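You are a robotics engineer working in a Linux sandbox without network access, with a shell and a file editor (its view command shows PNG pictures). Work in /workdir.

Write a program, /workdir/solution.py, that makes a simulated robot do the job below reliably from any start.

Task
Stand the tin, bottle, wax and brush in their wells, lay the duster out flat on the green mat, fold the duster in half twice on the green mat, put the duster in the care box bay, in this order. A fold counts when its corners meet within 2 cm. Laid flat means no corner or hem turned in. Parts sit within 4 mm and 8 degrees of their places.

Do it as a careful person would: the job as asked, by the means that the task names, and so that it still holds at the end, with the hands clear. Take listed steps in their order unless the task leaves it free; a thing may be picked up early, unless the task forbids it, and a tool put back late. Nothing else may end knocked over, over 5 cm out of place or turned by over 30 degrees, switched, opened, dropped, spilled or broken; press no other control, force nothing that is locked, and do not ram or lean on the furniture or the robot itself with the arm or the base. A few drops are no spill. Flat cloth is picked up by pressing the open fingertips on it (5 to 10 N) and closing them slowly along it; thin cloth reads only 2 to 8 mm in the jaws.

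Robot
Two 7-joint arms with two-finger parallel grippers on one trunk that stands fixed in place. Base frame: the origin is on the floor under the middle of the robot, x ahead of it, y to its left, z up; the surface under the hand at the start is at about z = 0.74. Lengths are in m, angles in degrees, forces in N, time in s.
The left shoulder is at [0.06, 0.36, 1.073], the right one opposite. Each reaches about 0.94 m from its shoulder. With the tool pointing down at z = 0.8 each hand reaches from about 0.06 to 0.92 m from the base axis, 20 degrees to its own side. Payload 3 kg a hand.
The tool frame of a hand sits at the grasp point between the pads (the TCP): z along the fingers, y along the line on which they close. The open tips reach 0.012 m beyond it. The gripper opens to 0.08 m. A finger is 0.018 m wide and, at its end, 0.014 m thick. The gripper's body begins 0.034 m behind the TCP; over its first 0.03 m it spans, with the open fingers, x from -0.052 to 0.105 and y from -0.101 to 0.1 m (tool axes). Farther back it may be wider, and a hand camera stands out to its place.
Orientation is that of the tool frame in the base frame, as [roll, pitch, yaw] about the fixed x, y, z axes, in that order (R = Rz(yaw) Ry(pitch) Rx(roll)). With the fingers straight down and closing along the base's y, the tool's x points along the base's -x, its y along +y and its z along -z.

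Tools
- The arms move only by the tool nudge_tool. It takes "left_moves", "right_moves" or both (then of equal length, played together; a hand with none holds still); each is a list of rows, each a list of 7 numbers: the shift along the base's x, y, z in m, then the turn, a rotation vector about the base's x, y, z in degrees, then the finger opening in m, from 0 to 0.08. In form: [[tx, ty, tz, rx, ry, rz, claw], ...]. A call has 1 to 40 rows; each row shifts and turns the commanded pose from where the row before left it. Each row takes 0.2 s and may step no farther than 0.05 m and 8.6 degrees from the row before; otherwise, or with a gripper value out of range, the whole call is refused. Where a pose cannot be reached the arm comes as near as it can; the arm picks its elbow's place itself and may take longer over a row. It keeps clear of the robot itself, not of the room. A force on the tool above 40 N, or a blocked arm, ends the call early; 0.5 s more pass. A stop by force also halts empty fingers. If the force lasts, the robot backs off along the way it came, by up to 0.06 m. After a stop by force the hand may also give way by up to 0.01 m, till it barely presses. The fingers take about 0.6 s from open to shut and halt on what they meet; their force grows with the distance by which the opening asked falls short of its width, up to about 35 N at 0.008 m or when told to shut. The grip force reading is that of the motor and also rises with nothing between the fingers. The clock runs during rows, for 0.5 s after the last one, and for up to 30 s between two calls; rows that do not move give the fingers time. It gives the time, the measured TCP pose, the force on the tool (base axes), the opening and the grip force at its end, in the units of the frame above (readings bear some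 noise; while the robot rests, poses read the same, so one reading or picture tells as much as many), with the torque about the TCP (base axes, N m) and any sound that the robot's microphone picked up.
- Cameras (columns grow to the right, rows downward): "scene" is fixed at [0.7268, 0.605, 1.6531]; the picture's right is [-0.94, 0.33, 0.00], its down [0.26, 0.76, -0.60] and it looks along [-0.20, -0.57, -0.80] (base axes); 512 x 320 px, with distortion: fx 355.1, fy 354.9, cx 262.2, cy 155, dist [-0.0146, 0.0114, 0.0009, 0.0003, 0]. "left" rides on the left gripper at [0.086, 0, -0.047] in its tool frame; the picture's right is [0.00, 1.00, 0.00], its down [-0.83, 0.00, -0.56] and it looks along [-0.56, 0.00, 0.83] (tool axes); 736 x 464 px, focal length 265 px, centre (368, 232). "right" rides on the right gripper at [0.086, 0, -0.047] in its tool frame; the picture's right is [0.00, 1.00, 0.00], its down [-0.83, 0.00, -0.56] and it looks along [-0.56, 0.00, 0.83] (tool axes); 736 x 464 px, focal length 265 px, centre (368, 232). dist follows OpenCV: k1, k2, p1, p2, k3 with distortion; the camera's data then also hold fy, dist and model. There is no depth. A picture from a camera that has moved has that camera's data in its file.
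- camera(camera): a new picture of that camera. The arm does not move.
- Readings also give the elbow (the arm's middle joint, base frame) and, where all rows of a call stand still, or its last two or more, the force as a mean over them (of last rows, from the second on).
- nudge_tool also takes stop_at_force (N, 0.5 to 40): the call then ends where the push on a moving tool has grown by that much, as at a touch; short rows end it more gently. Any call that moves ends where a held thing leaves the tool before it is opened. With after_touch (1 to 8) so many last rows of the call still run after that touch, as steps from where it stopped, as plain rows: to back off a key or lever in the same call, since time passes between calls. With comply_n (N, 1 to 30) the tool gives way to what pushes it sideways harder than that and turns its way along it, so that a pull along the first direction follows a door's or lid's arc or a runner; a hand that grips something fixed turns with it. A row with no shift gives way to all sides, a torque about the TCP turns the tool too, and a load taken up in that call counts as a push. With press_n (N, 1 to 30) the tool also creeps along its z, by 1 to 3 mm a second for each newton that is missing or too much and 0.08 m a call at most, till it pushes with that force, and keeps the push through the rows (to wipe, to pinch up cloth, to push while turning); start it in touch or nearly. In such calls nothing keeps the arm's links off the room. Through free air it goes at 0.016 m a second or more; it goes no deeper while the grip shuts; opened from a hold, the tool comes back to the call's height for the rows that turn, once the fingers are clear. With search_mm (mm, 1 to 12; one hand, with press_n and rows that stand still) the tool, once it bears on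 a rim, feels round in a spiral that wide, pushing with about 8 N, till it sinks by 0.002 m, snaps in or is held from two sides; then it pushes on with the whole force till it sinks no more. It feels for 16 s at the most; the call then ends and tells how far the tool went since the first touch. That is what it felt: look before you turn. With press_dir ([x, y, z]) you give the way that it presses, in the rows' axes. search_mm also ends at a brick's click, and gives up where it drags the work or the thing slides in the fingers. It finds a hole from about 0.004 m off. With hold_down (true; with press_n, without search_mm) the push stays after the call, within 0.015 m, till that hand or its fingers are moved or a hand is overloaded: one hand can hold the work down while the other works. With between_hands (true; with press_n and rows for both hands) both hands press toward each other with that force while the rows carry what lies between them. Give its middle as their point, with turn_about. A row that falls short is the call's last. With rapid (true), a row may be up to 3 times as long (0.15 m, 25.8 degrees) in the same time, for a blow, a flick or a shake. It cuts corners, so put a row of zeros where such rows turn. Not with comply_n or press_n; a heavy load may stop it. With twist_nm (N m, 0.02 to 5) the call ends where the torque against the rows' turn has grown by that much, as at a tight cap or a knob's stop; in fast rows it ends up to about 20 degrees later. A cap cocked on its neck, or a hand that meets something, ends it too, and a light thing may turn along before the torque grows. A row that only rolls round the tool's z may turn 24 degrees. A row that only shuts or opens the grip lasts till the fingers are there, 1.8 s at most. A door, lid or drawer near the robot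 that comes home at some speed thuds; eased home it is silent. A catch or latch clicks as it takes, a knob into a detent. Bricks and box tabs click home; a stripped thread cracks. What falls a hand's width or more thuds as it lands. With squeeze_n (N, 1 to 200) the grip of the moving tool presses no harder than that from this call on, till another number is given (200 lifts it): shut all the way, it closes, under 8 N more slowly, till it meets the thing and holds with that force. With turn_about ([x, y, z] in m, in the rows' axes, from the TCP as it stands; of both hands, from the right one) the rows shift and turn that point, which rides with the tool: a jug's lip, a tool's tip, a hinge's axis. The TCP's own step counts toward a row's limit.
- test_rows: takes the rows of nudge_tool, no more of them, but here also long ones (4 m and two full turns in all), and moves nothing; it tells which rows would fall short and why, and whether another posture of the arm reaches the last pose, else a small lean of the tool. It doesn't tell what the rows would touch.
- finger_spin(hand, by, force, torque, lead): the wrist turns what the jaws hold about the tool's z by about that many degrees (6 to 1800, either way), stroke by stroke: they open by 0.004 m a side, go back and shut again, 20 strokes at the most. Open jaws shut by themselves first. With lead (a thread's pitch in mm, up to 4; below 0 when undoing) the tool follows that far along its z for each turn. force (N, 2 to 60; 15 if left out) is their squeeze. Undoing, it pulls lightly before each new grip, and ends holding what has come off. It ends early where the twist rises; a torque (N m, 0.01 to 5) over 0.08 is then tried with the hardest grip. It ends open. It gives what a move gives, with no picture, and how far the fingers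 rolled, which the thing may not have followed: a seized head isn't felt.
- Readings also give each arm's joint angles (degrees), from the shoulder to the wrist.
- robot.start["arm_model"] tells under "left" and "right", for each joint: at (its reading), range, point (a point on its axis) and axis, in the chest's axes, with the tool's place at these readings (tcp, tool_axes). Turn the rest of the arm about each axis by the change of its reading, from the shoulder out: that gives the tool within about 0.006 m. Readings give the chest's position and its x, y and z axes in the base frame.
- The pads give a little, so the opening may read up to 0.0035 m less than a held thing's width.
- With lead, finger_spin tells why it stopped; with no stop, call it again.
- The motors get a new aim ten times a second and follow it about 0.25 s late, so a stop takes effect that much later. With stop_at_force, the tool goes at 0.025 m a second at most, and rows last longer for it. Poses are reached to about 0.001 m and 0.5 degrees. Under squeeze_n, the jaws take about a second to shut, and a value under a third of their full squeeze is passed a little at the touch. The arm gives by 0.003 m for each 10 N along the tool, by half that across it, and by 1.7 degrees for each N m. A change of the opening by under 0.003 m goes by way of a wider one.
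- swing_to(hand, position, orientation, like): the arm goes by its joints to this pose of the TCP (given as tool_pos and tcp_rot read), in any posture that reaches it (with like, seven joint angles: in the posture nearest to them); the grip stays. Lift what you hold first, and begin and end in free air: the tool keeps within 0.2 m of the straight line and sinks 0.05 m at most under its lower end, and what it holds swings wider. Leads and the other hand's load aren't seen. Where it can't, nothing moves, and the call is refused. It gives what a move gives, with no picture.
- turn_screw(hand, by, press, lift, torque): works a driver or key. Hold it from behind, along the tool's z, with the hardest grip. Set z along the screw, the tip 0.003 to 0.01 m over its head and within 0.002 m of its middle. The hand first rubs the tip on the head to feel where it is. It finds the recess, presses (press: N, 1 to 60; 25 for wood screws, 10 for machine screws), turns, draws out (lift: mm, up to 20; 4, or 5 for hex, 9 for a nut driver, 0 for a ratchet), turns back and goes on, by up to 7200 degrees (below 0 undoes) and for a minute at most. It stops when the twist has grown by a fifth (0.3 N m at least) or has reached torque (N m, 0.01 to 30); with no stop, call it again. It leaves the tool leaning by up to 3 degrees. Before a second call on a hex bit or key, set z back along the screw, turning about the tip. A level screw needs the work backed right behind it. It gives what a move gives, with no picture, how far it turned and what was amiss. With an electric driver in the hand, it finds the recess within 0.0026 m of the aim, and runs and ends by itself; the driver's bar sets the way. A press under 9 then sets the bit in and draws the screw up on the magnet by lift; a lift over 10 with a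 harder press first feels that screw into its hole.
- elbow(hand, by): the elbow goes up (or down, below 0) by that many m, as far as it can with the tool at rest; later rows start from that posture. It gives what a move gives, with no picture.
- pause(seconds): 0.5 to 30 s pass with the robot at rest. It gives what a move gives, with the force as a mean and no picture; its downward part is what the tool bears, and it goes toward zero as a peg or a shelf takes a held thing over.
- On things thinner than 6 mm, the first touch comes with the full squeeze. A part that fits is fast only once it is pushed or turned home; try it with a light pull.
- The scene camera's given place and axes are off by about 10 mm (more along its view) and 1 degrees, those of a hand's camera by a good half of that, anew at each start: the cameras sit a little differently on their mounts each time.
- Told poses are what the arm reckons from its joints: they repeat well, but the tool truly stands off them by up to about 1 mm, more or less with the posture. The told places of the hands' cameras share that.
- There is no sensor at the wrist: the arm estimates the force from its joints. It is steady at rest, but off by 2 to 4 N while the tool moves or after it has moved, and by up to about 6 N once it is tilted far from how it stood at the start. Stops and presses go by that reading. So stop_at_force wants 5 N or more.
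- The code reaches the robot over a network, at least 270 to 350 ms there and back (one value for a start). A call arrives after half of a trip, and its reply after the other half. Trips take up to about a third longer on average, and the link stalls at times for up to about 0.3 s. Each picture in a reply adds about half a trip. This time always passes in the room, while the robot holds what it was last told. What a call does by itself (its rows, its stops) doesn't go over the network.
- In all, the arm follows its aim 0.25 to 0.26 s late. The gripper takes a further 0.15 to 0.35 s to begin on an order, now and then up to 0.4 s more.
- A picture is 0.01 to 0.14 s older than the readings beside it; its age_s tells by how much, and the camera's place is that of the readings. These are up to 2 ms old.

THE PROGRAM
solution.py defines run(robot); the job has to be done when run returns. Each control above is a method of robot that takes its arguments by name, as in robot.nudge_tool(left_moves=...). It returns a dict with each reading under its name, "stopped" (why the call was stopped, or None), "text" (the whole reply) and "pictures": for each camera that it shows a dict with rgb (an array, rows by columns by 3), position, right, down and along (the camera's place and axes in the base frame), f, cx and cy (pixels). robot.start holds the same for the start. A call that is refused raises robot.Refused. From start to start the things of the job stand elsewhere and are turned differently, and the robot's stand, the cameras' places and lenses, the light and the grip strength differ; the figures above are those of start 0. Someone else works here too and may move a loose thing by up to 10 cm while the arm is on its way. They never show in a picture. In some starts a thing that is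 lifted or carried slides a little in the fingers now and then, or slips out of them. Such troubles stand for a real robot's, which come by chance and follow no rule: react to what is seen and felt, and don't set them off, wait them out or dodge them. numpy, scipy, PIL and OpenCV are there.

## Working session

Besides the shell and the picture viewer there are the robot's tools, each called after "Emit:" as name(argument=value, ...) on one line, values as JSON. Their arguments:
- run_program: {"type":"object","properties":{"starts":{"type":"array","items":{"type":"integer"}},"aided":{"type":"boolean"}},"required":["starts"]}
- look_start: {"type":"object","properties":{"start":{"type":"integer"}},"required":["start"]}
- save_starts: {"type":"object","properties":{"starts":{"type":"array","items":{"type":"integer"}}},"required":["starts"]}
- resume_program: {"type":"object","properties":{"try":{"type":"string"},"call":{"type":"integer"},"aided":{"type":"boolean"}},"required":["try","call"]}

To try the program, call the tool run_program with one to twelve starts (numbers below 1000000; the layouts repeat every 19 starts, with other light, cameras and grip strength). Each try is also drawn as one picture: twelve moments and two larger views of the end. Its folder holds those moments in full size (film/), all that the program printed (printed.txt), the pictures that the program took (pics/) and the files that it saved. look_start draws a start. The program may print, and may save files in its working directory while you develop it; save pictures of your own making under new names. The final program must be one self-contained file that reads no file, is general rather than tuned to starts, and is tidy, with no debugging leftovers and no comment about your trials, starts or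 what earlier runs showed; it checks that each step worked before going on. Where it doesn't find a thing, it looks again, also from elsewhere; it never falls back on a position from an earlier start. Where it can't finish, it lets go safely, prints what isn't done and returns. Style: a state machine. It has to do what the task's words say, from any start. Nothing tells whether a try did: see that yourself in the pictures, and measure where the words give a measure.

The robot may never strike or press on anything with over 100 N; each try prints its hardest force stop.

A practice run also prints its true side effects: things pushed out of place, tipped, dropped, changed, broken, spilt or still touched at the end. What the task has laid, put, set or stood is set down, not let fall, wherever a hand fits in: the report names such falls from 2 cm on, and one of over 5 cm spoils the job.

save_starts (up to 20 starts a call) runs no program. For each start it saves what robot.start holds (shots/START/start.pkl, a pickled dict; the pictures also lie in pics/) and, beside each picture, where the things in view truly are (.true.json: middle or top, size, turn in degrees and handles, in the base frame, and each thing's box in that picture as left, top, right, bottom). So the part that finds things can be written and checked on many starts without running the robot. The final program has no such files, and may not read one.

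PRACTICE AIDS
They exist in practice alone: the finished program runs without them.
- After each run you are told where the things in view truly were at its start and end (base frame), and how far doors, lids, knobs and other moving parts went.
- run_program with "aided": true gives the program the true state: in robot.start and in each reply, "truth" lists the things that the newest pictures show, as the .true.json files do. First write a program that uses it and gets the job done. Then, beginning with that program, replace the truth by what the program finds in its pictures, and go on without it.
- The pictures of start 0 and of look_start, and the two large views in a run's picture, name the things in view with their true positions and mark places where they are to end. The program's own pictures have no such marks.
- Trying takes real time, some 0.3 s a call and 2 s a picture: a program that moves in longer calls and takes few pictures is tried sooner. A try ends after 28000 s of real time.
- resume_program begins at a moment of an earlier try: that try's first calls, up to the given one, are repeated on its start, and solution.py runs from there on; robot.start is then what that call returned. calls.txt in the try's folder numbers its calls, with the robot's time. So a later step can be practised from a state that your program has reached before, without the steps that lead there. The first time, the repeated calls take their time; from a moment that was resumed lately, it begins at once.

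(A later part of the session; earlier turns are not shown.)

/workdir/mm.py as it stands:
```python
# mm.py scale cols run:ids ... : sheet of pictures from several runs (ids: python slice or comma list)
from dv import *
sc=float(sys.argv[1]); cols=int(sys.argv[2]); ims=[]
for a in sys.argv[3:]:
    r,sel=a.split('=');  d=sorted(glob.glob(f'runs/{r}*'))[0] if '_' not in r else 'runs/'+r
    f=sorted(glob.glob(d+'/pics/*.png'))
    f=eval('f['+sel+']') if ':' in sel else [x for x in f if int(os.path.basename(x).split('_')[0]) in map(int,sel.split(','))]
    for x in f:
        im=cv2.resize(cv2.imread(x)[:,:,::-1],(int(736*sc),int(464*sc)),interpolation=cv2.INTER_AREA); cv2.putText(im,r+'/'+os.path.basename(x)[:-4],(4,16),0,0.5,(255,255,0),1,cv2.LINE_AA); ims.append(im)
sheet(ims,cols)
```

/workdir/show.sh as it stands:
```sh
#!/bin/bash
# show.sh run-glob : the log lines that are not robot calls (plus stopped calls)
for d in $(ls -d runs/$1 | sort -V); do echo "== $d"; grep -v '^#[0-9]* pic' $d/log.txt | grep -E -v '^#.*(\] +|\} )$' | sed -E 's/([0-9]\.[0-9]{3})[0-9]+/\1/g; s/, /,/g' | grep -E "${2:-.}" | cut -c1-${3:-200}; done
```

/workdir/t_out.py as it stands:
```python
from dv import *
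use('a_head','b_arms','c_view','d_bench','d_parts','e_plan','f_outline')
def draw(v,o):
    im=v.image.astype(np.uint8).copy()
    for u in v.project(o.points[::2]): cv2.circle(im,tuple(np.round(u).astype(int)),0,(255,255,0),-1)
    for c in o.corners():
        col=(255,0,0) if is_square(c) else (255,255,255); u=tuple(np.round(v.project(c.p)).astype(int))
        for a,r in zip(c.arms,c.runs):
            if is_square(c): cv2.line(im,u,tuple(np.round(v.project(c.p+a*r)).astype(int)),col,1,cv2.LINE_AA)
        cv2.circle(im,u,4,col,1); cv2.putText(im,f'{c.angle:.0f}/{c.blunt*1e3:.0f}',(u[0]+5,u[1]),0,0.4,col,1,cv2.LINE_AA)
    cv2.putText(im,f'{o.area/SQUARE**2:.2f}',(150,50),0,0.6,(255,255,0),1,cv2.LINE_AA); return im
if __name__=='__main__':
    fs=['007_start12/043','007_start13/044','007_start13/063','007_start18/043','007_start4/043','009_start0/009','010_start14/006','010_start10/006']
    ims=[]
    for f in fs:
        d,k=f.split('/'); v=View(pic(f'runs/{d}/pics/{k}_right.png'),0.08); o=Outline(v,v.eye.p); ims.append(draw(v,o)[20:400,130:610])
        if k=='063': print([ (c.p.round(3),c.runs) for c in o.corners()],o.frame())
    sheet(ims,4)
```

Emit:
resume_program(try="011_start9", call=60, aided=true)

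```text
start 9: the program ran to its end; ended at 267 s after 33 calls; force stops 0; side effects: none; picture: runs/019_start9/film.png
truly, at the start (base frame, m): dubbin tin middle [0.49, 0.147, 0.754], turned -65.0 degrees; oil bottle middle [0.472, 0.238, 0.779], turned -149.0 degrees; wax block middle [0.578, 0.203, 0.757], turned 14.0 degrees; horsehair brush middle [0.536, -0.051, 0.757], turned -78.0 degrees; duster middle [0.676, -0.336, 0.756], its own corners [[0.683, -0.201, 0.745], [0.684, -0.308, 0.741], [0.772, -0.44, 0.741], [0.565, -0.34, 0.741]], 33% lying open; green mat top [0.678, -0.28, 0.74], turned -90.0 degrees; care box bay top [0.691, 0.045, 0.746], turned -90.0 degrees; order box lid flap middle [0.698, 0.387, 0.741], turned to 0.0 degrees (shut 90.0, open 0.0); wooden care box middle [0.728, 0.045, 0.753], turned -90.0 degrees; order box right lid wing middle [0.589, 0.488, 0.741], turned to 0.0 degrees (shut 90.0, open 0.0); order box lid middle [0.698, 0.491, 0.741], turned to 0.0 degrees (shut 90.0, open 0.0)
truly, at the end (base frame, m): dubbin tin middle [0.49, 0.147, 0.754], turned -65.0 degrees; oil bottle middle [0.472, 0.238, 0.779], turned -149.0 degrees; wax block middle [0.578, 0.203, 0.757], turned 14.0 degrees; horsehair brush middle [0.536, -0.051, 0.757], turned -78.0 degrees; duster middle [0.681, 0.035, 0.755], its own corners [[0.747, 0.087, 0.747], [0.739, 0.096, 0.76], [0.757, 0.111, 0.751], [0.757, 0.107, 0.751]], 25% lying open; green mat top [0.678, -0.28, 0.74], turned -90.0 degrees; care box bay top [0.691, 0.045, 0.746], turned -90.0 degrees; wooden care box middle [0.728, 0.045, 0.753], turned -90.0 degrees
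truly, parts that move: order box lid flap turns from 90 (shut) to 0 (open) degrees: 0 at the start, 0 to 0 on the way, 0 at the end; order box right lid wing turns from 90 (shut) to 0 (open) degrees: 0 at the start, 0 to 0 on the way, 0 at the end; order box lid turns from 90 (shut) to 0 (open) degrees: 0 at the start, 0 to 0 on the way, 0 at the end; order box right back ear turns from 90 (shut) to 0 (open) degrees: 0 at the start, 0 to 0 on the way, 0 at the end; order box right side turns from 90 (shut) to 0 (open) degrees: 0 at the start, 0 to 0 on the way, 0 at the end; order box back wall turns from 90 (shut) to 0 (open) degrees: -0 at the start, -0 to -0 on the way, -0 at the end; order box right front ear turns from 90 (shut) to 0 (open) degrees: -0 at the start, -0 to -0 on the way, -0 at the end
do='fold_across stow'
```

```bash
cd /workdir; ./show.sh '019_*' '^[^#]' 160;  python3 mm.py 0.5 5 019=-10:
```

```text
== runs/019_start9
VARIANT do='fold_across stow'
outline 0.508 True [([0.64,-0.403],87,[0.15,0.3],3),([0.789,-0.4],97,[0.12,0.15],2),([0.792,-0.107],98,[0.14,0.29],2),([0.648,-0.096],84,[0.31,0.14],3)]
   TRUE 0.51 [[0.783,-0.106,0.742],[0.773,-0.399,0.741],[0.787,-0.4,0.745],[0.783,-0.111,0.758]] top 0.758 pairs [15. 17.]
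ACT fold_across
shift right [0.609,0.987,0.0] 0.155
pinched [0.005]
   TRUE 0.48 [[0.781,-0.127,0.743],[0.753,-0.407,0.743],[0.776,-0.417,0.763],[0.782,-0.133,0.758]] top 0.768 pairs [16. 32.]
slide right [-1.632,-22.061,0.0] 0.819 0.003
   TRUE 0.29 [[0.781,-0.127,0.743],[0.754,-0.273,0.835],[0.783,-0.276,0.85],[0.782,-0.133,0.758]] top 0.858 pairs [16. 33.]
   TRUE 0.26 [[0.781,-0.127,0.743],[0.763,-0.195,0.756],[0.785,-0.2,0.769],[0.788,-0.133,0.757]] top 0.781 all 78
   TRUE 0.26 [[0.781,-0.127,0.742],[0.77,-0.166,0.77],[0.796,-0.156,0.777],[0.794,-0.133,0.751]] top 0.78 all 49
   TRUE 0.26 [[0.782,-0.127,0.741],[0.775,-0.137,0.754],[0.794,-0.125,0.747],[0.795,-0.132,0.747]] top 0.772 all 24
outline 0.258 True [([0.645,-0.27],92,[0.14,0.15],4),([0.805,-0.266],91,[0.11,0.09],4),([0.799,-0.122],92,[0.15,0.13],3),([0.648,-0.123],92,[0.15,0.15],3)]
   TRUE 0.26 [[0.782,-0.127,0.741],[0.775,-0.137,0.754],[0.794,-0.125,0.747],[0.795,-0.132,0.747]] top 0.772 all 24
ACT stow
shift right [-0.266,0.502,0.0] 0.503
pinched [0.006]
   TRUE 0.25 [[0.784,-0.137,0.741],[0.779,-0.16,0.753],[0.797,-0.141,0.747],[0.798,-0.143,0.748]] top 0.77 all 27
hanging 0.004
   TRUE 0.08 [[0.778,-0.135,0.784],[0.771,-0.11,0.816],[0.793,-0.12,0.798],[0.791,-0.122,0.8]] top 0.942 all 41
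   TRUE 0.23 [[0.747,0.087,0.747],[0.738,0.094,0.759],[0.757,0.111,0.751],[0.757,0.106,0.751]] top 0.785 all 27
   TRUE 0.25 [[0.747,0.087,0.747],[0.739,0.096,0.76],[0.757,0.111,0.751],[0.757,0.107,0.751]] top 0.78 all 26
   TRUE 0.25 [[0.747,0.087,0.747],[0.739,0.096,0.76],[0.757,0.111,0.751],[0.757,0.107,0.751]] top 0.78 all 26
```

View /workdir/v/m.png

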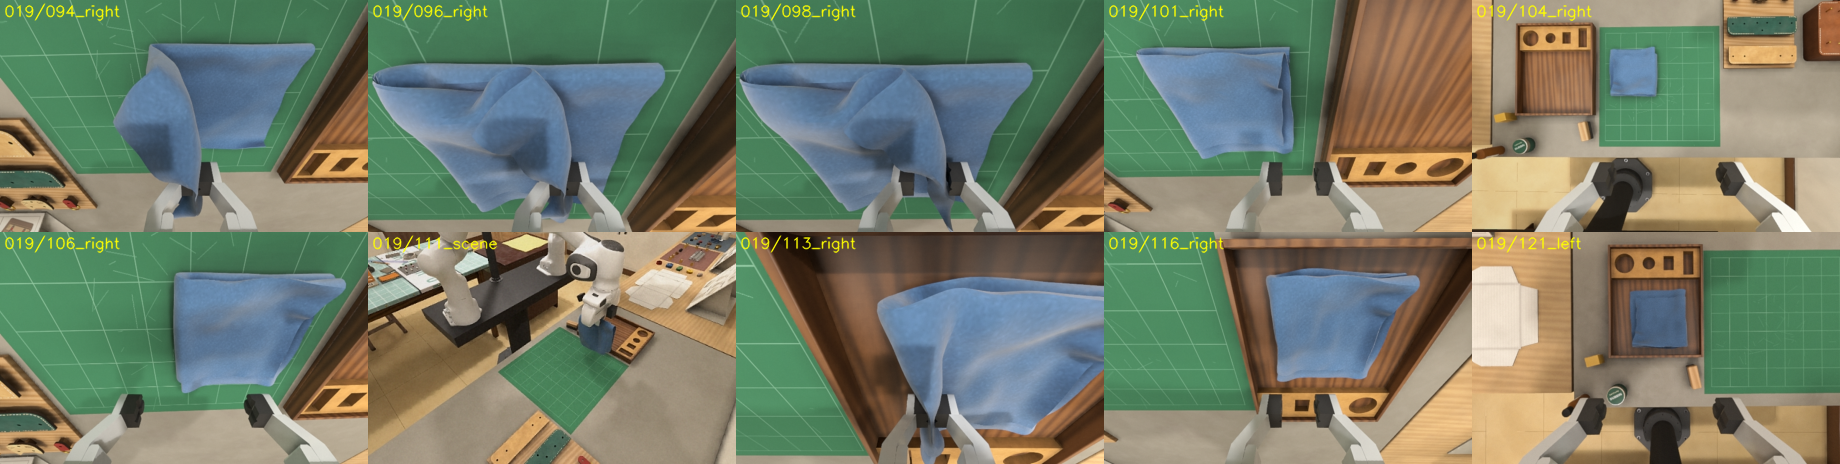

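```bash
cd /workdir; python3 tops.py '011_*' 7 0.68; ./show.sh '011_start[37]' 'ACT|SETB|pinched|shift' 100 | paste -sd' ' | cut -c1-2500
```

```text
26
== runs/011_start3 ACT corner shift right [11.934,-14.607,0.0] 2.367 pinched [0.0] SETBACK the fingers took up no cloth ACT corner shift right [-1.679,8.853,0.0] 1.973 pinched [0.010] ACT corner shift right [1.318,1.499,0.0] 0.565 pinched [0.004] ACT corner shift right [-0.108,-0.021,0.0] 0.625 pinched [0.003] ACT hem shift left [0.760,-0.409,0.0] 0.622 shift right [-2.698,16.269,0.0] 1.197 pinched [0.009,0.006] ACT hem shift left [-0.219,0.011,0.0] 0.639 shift right [-4.130,8.930,0.0] 2.144 pinched [0.001,0.004] == runs/011_start7 ACT corner shift right [-2.333,0.335,0.0] 2.516 pinched [0.0] SETBACK the fingers took up no cloth ACT corner shift right [-0.143,-1.013,0.0] 0.701 pinched [0.0] SETBACK the fingers took up no cloth ACT corner shift right [0.241,-1.249,0.0] 0.715 pinched [0.0] SETBACK the fingers took up no cloth
```

View /workdir/v/m.png

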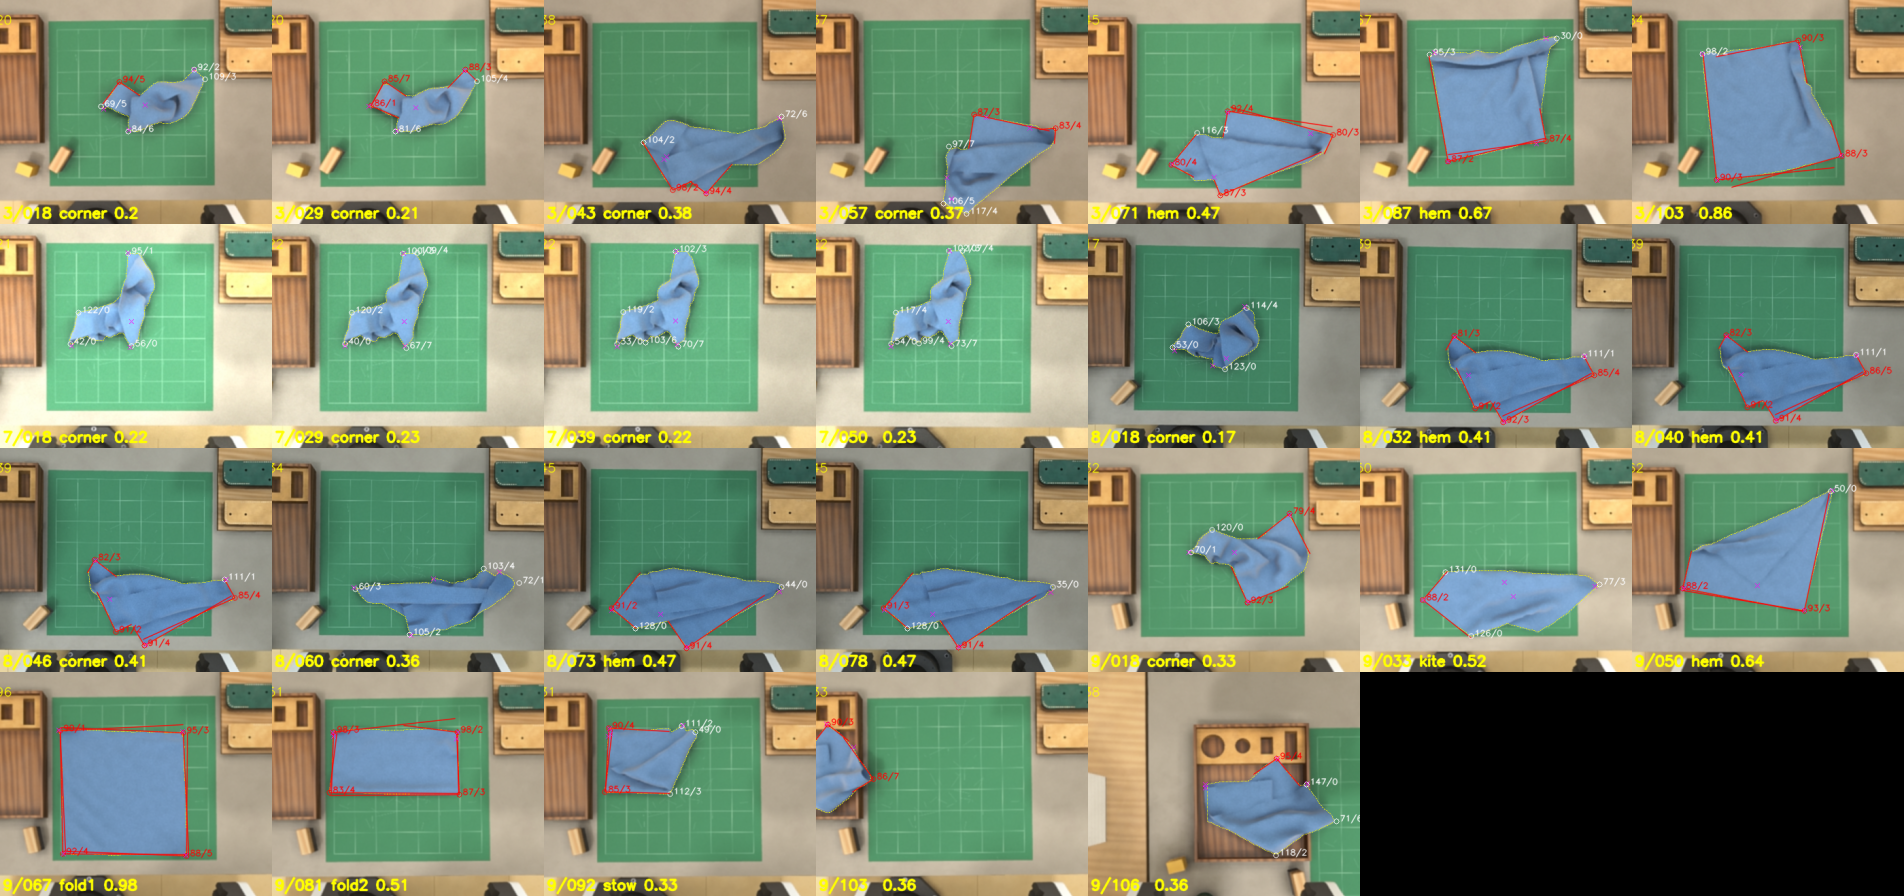

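```bash
cd /workdir; ./show.sh '010_*' 'sight|inserted|searched|SETB' 190 | head -70; grep -h 'test ' runs/*/log.txt | cut -c1-330 | head
```

```text
== runs/010_start0
sight tin 0.583 ('ERR',[-0.1,0.4,-1.4]) slid [-0.151,0.124,-1.226] [0.263,0.159,-0.002] box 0.869 [1.115,0.077,-0.403]
sight tin 0.559 ('ERR',[-0.0,0.1,-1.1]) slid [0.226,-0.871,-0.660] [-0.374,-0.223,-0.000] box 0.771 [0.968,-0.006,-0.521]
inserted [-0.101,0.018,3.726] [0.0,0.0,4.0]
sight bottle 0.286 ('ERR',[0.0,0.0,0.4]) slid [1.063,0.225,0.105] [0.059,0.221,0.000] box 0.851 [1.674,-0.545,0.175]
sight bottle 0.316 ('ERR',[0.5,0.6,1.2]) slid [-0.020,0.396,0.901] [0.054,0.926,-0.006] box 0.837 [1.222,-0.716,0.174]
inserted [0.146,0.341,1.363] [0.0,0.0,0.0]
sight wax 0.137 ('ERR',[-0.0,0.1,-0.9,0.2]) slid [-0.248,0.460,-0.490] [0.221,0.043,0.028] box 0.802 [0.680,-0.321,-0.590]
sight wax 0.007 ('ERR',[-0.1,0.6,0.7,0.2]) slid [-0.223,0.906,0.339] [0.149,0.017,0.013] box 0.8 [0.475,-0.212,-1.014]
inserted [0.058,1.013,13.210] [0.0,0.0,0.0]
searched [1.858,-3.086,0.910] t: 132.0
sight brush 0.495 ('ERR',[-0.0,0.1,-0.3,0.5]) slid [-0.037,3.404,1.484] [0.715,-0.021,0.011] box 0.609 [0.313,-0.762,-0.255]
sight brush 0.420 ('ERR',[0.1,-0.1,0.8,0.5]) slid [-0.173,0.226,0.301] [0.979,0.047,-0.007] box 0.610 [0.220,-0.670,-0.216]
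inserted [-0.482,-0.356,2.183] [0.0,0.0,4.0]
== runs/010_start2
sight tin 0.485 ('ERR',[0.3,-0.4,-2.8]) slid [1.877,0.981,-3.335] [0.595,-0.621,0.000] box 0.71 [0.985,-1.008,-1.033]
sight tin 0.576 ('ERR',[-0.0,-0.2,-2.7]) slid [-0.024,-0.089,0.292] [-0.369,0.389,-0.003] box 0.652 [0.838,-1.060,-0.813]
inserted [-1.454,-0.121,-0.045] [0.0,0.0,0.0]
sight bottle 0.403 ('ERR',[3.2,-0.0,0.8]) slid [1.719,-0.623,-4.246] [-0.064,1.711,0.007] box 0.839 [1.301,-0.698,-0.616]
sight bottle 0.413 ('ERR',[2.6,-0.5,0.2]) slid [-0.281,0.106,0.014] [-0.064,-0.708,-0.001] box 0.847 [1.224,-0.279,-0.661]
inserted [-1.513,0.556,1.673] [0.0,0.0,0.0]
sight wax 0.388 ('ERR',[2.0,0.8,3.0,-0.0]) slid [-0.016,0.036,0.588] [-0.003,0.541,0.010] box 0.669 [0.826,-1.34,-0.137]
sight wax 0.445 ('ERR',[1.6,0.1,0.1,-0.1]) slid [1.145,0.140,-3.757] [-0.013,-0.922,0.024] box 0.588 [1.048,-1.053,-0.297]
inserted [-1.714,0.229,10.620] [0.0,0.0,0.0]
searched [-0.014,-0.470,0.320] t: 141.9
sight brush 0.589 ('ERR',[0.2,-0.1,-0.7,0.1]) slid [0.208,0.559,-0.678] [-0.214,0.038,0.039] box 0.640 [0.281,-0.417,-0.330]
sight brush 0.545 ('ERR',[0.7,0.1,-0.9,0.2]) slid [0.279,-0.822,0.117] [-1.221,-0.009,0.014] box 0.803 [0.507,-0.481,0.082]
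inserted [0.950,-0.432,1.140] [0.0,0.0,1.0]
== runs/010_start10
SETBACK no grip is open on the tin
sight tin 0.257 ('ERR',[-2.9,1.6,-0.9]) slid [-0.146,-0.055,-1.572] [-0.526,-0.967,0.000] box 0.901 [1.623,-2.582,0.325]
sight tin 0.419 ('ERR',[-3.0,1.5,-3.1]) slid [0.225,-0.465,-3.139] [-1.350,-2.439,-0.009] box 0.936 [1.357,-2.48,0.379]
inserted [-0.428,0.990,0.818] [0.0,0.0,1.0]
sight bottle 0.423 ('ERR',[-1.4,-0.4,0.6]) slid [0.341,-0.974,-2.113] [-0.025,0.406,-0.000] box 0.863 [0.684,-2.992,0.669]
sight bottle 0.444 ('ERR',[-1.5,-0.7,0.3]) slid [0.526,-0.135,-0.858] [-0.045,-0.117,0.001] box 0.866 [0.981,-3.112,0.388]
inserted [0.291,0.925,0.240] [0.0,0.0,0.0]
sight wax 0.443 ('ERR',[-2.2,-0.3,-2.3,0.4]) slid [-0.665,-0.084,-0.718] [0.010,-0.487,-0.006] box 0.709 [0.257,-3.619,0.163]
sight wax 0.668 ('ERR',[-1.7,-0.2,-1.6,0.4]) slid [0.411,-0.616,0.311] [0.075,-0.133,-0.061] box 0.684 [0.296,-3.706,0.034]
inserted [-0.004,0.115,-0.871] [0.0,0.0,0.0]
sight brush 0.294 ('ERR',[1.9,0.7,0.4,0.1]) slid [0.013,-0.075,0.579] [0.010,-0.426,-0.018] box 0.793 [2.673,-0.719,-0.629]
sight brush 0.298 ('ERR',[1.3,0.6,0.6,0.4]) slid [-0.100,-0.342,0.087] [0.038,-0.124,-0.065] box 0.794 [2.556,-0.949,-0.698]
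inserted [-0.766,2.656,13.447] [0.0,0.0,2.0]
searched [-0.266,-1.843,1.347] t: 193.1
== runs/010_start14
sight tin 0.337 ('ERR',[-1.6,0.2,0.1]) slid [-1.216,0.111,0.651] [-0.249,0.976,-0.001] box 0.909 [0.536,0.962,1.655]
sight tin 0.349 ('ERR',[-1.9,0.3,0.1]) slid [0.160,0.474,0.504] [-0.019,0.025,-0.003] box 0.922 [0.362,1.141,1.469]
inserted [-0.664,0.341,3.642] [0.0,0.0,5.0]
SETBACK not seen bottle
SETBACK the bottle is not where it was
SETBACK not seen bottle
sight bottle 0.334 ('ERR',[-4.3,1.6,-2.2]) slid [3.251,-0.382,-0.006] [-0.482,-1.935,0.000] box 0.604 [-1.138,-0.102,-0.202]
sight bottle 0.385 ('ERR',[-3.6,2.1,-2.4]) slid [0.063,0.058,-0.274] [-0.116,0.081,-0.001] box 0.611 [-0.949,-0.083,-0.357]
inserted [-0.249,0.144,-1.508] [0.0,0.0,0.0]
sight wax 0.476 ('ERR',[-2.0,0.4,-1.2,0.0]) slid [-0.869,0.015,0.901] [-0.001,-0.115,0.000] box 0.701 [-0.866,-0.461,-0.249]
sight wax 0.480 ('ERR',[-2.3,-0.3,-1.1,0.0]) slid [0.025,0.009,0.871] [0.002,0.303,-0.004] box 0.678 [-0.478,0.176,1.417]
inserted [0.616,0.197,0.275] [0.0,0.0,0.0]
sight brush 0.429 ('ERR',[-1.4,0.8,-1.4,0.9]) slid [-0.304,0.419,-1.112] [-0.042,-0.291,0.037] box 1.0 [-0.578,-2.275,-0.114]
sight brush 0.390 ('ERR',[-1.6,0.8,-2.0,0.9]) slid [0.162,0.090,-0.198] [-0.012,-0.436,-0.022] box 0.941 [-0.703,-2.325,-0.187]
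inserted [0.423,0.207,0.163] [0.0,0.0,0.0]
#71 test right hand would fall short: row 3, 4, 5, 6, 7, 8, 9, 10 (row 3: the arm would meet the other arm; short by 0.061 m and 7.0 degrees; another posture of the arm reaches the last pose)
#72 test right hand would fall short: row 3, 4, 5, 6, 7, 8, 9, 10 (row 3: the arm would meet the other arm; short by 0.066 m and 8.0 degrees; another posture of the arm reaches the last pose)
#73 test right hand would fall short: row 3, 4, 5, 6, 7, 8, 9, 10 (row 3: the arm would meet the other arm; short by 0.084 m and 10.0 degrees; another posture of the arm reaches the last pose)
#74 test right hand would fall short: row 3, 4, 5, 6, 7, 8, 9, 10 (row 3: the arm would meet the other arm; short by 0.084 m and 12.0 degrees; another posture of the arm reaches the last pose)
#75 test right hand would fall short: row 3, 4, 5, 6, 7, 8, 9, 10 (row 3: the arm would meet the other arm; short by 0.087 m and 10.0 degrees; another posture of the arm reaches the last pose)
#76 test right hand would fall short: row 3, 4, 5, 6, 7, 8, 9, 10 (row 3: the arm would meet the other arm; short by 0.098 m and 13.0 degrees; another posture of the arm reaches the last pose)
#77 test right hand would fall short: row 3, 4, 5, 6, 7, 8, 9, 10 (row 3: the arm would meet the other arm; short by 0.103 m and 13.0 degrees; another posture of the arm reaches the last pose)
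#48 test right hand would fall short: row 4, 5, 6, 7, 8, 9 (row 4: the arm would meet the other arm; short by 0.103 m and 22.0 degrees; another posture of the arm reaches the last pose)
#68 test right hand would fall short: row 4, 5, 6, 7, 8, 9 (row 4: the arm would meet the other arm; short by 0.153 m and 18.0 degrees; another posture of the arm reaches the last pose)
#69 test right hand would fall short: row 4, 5, 6, 7, 8, 9 (row 4: the arm would meet the other arm; short by 0.122 m and 15.0 degrees; another posture of the arm reaches the last pose)
```

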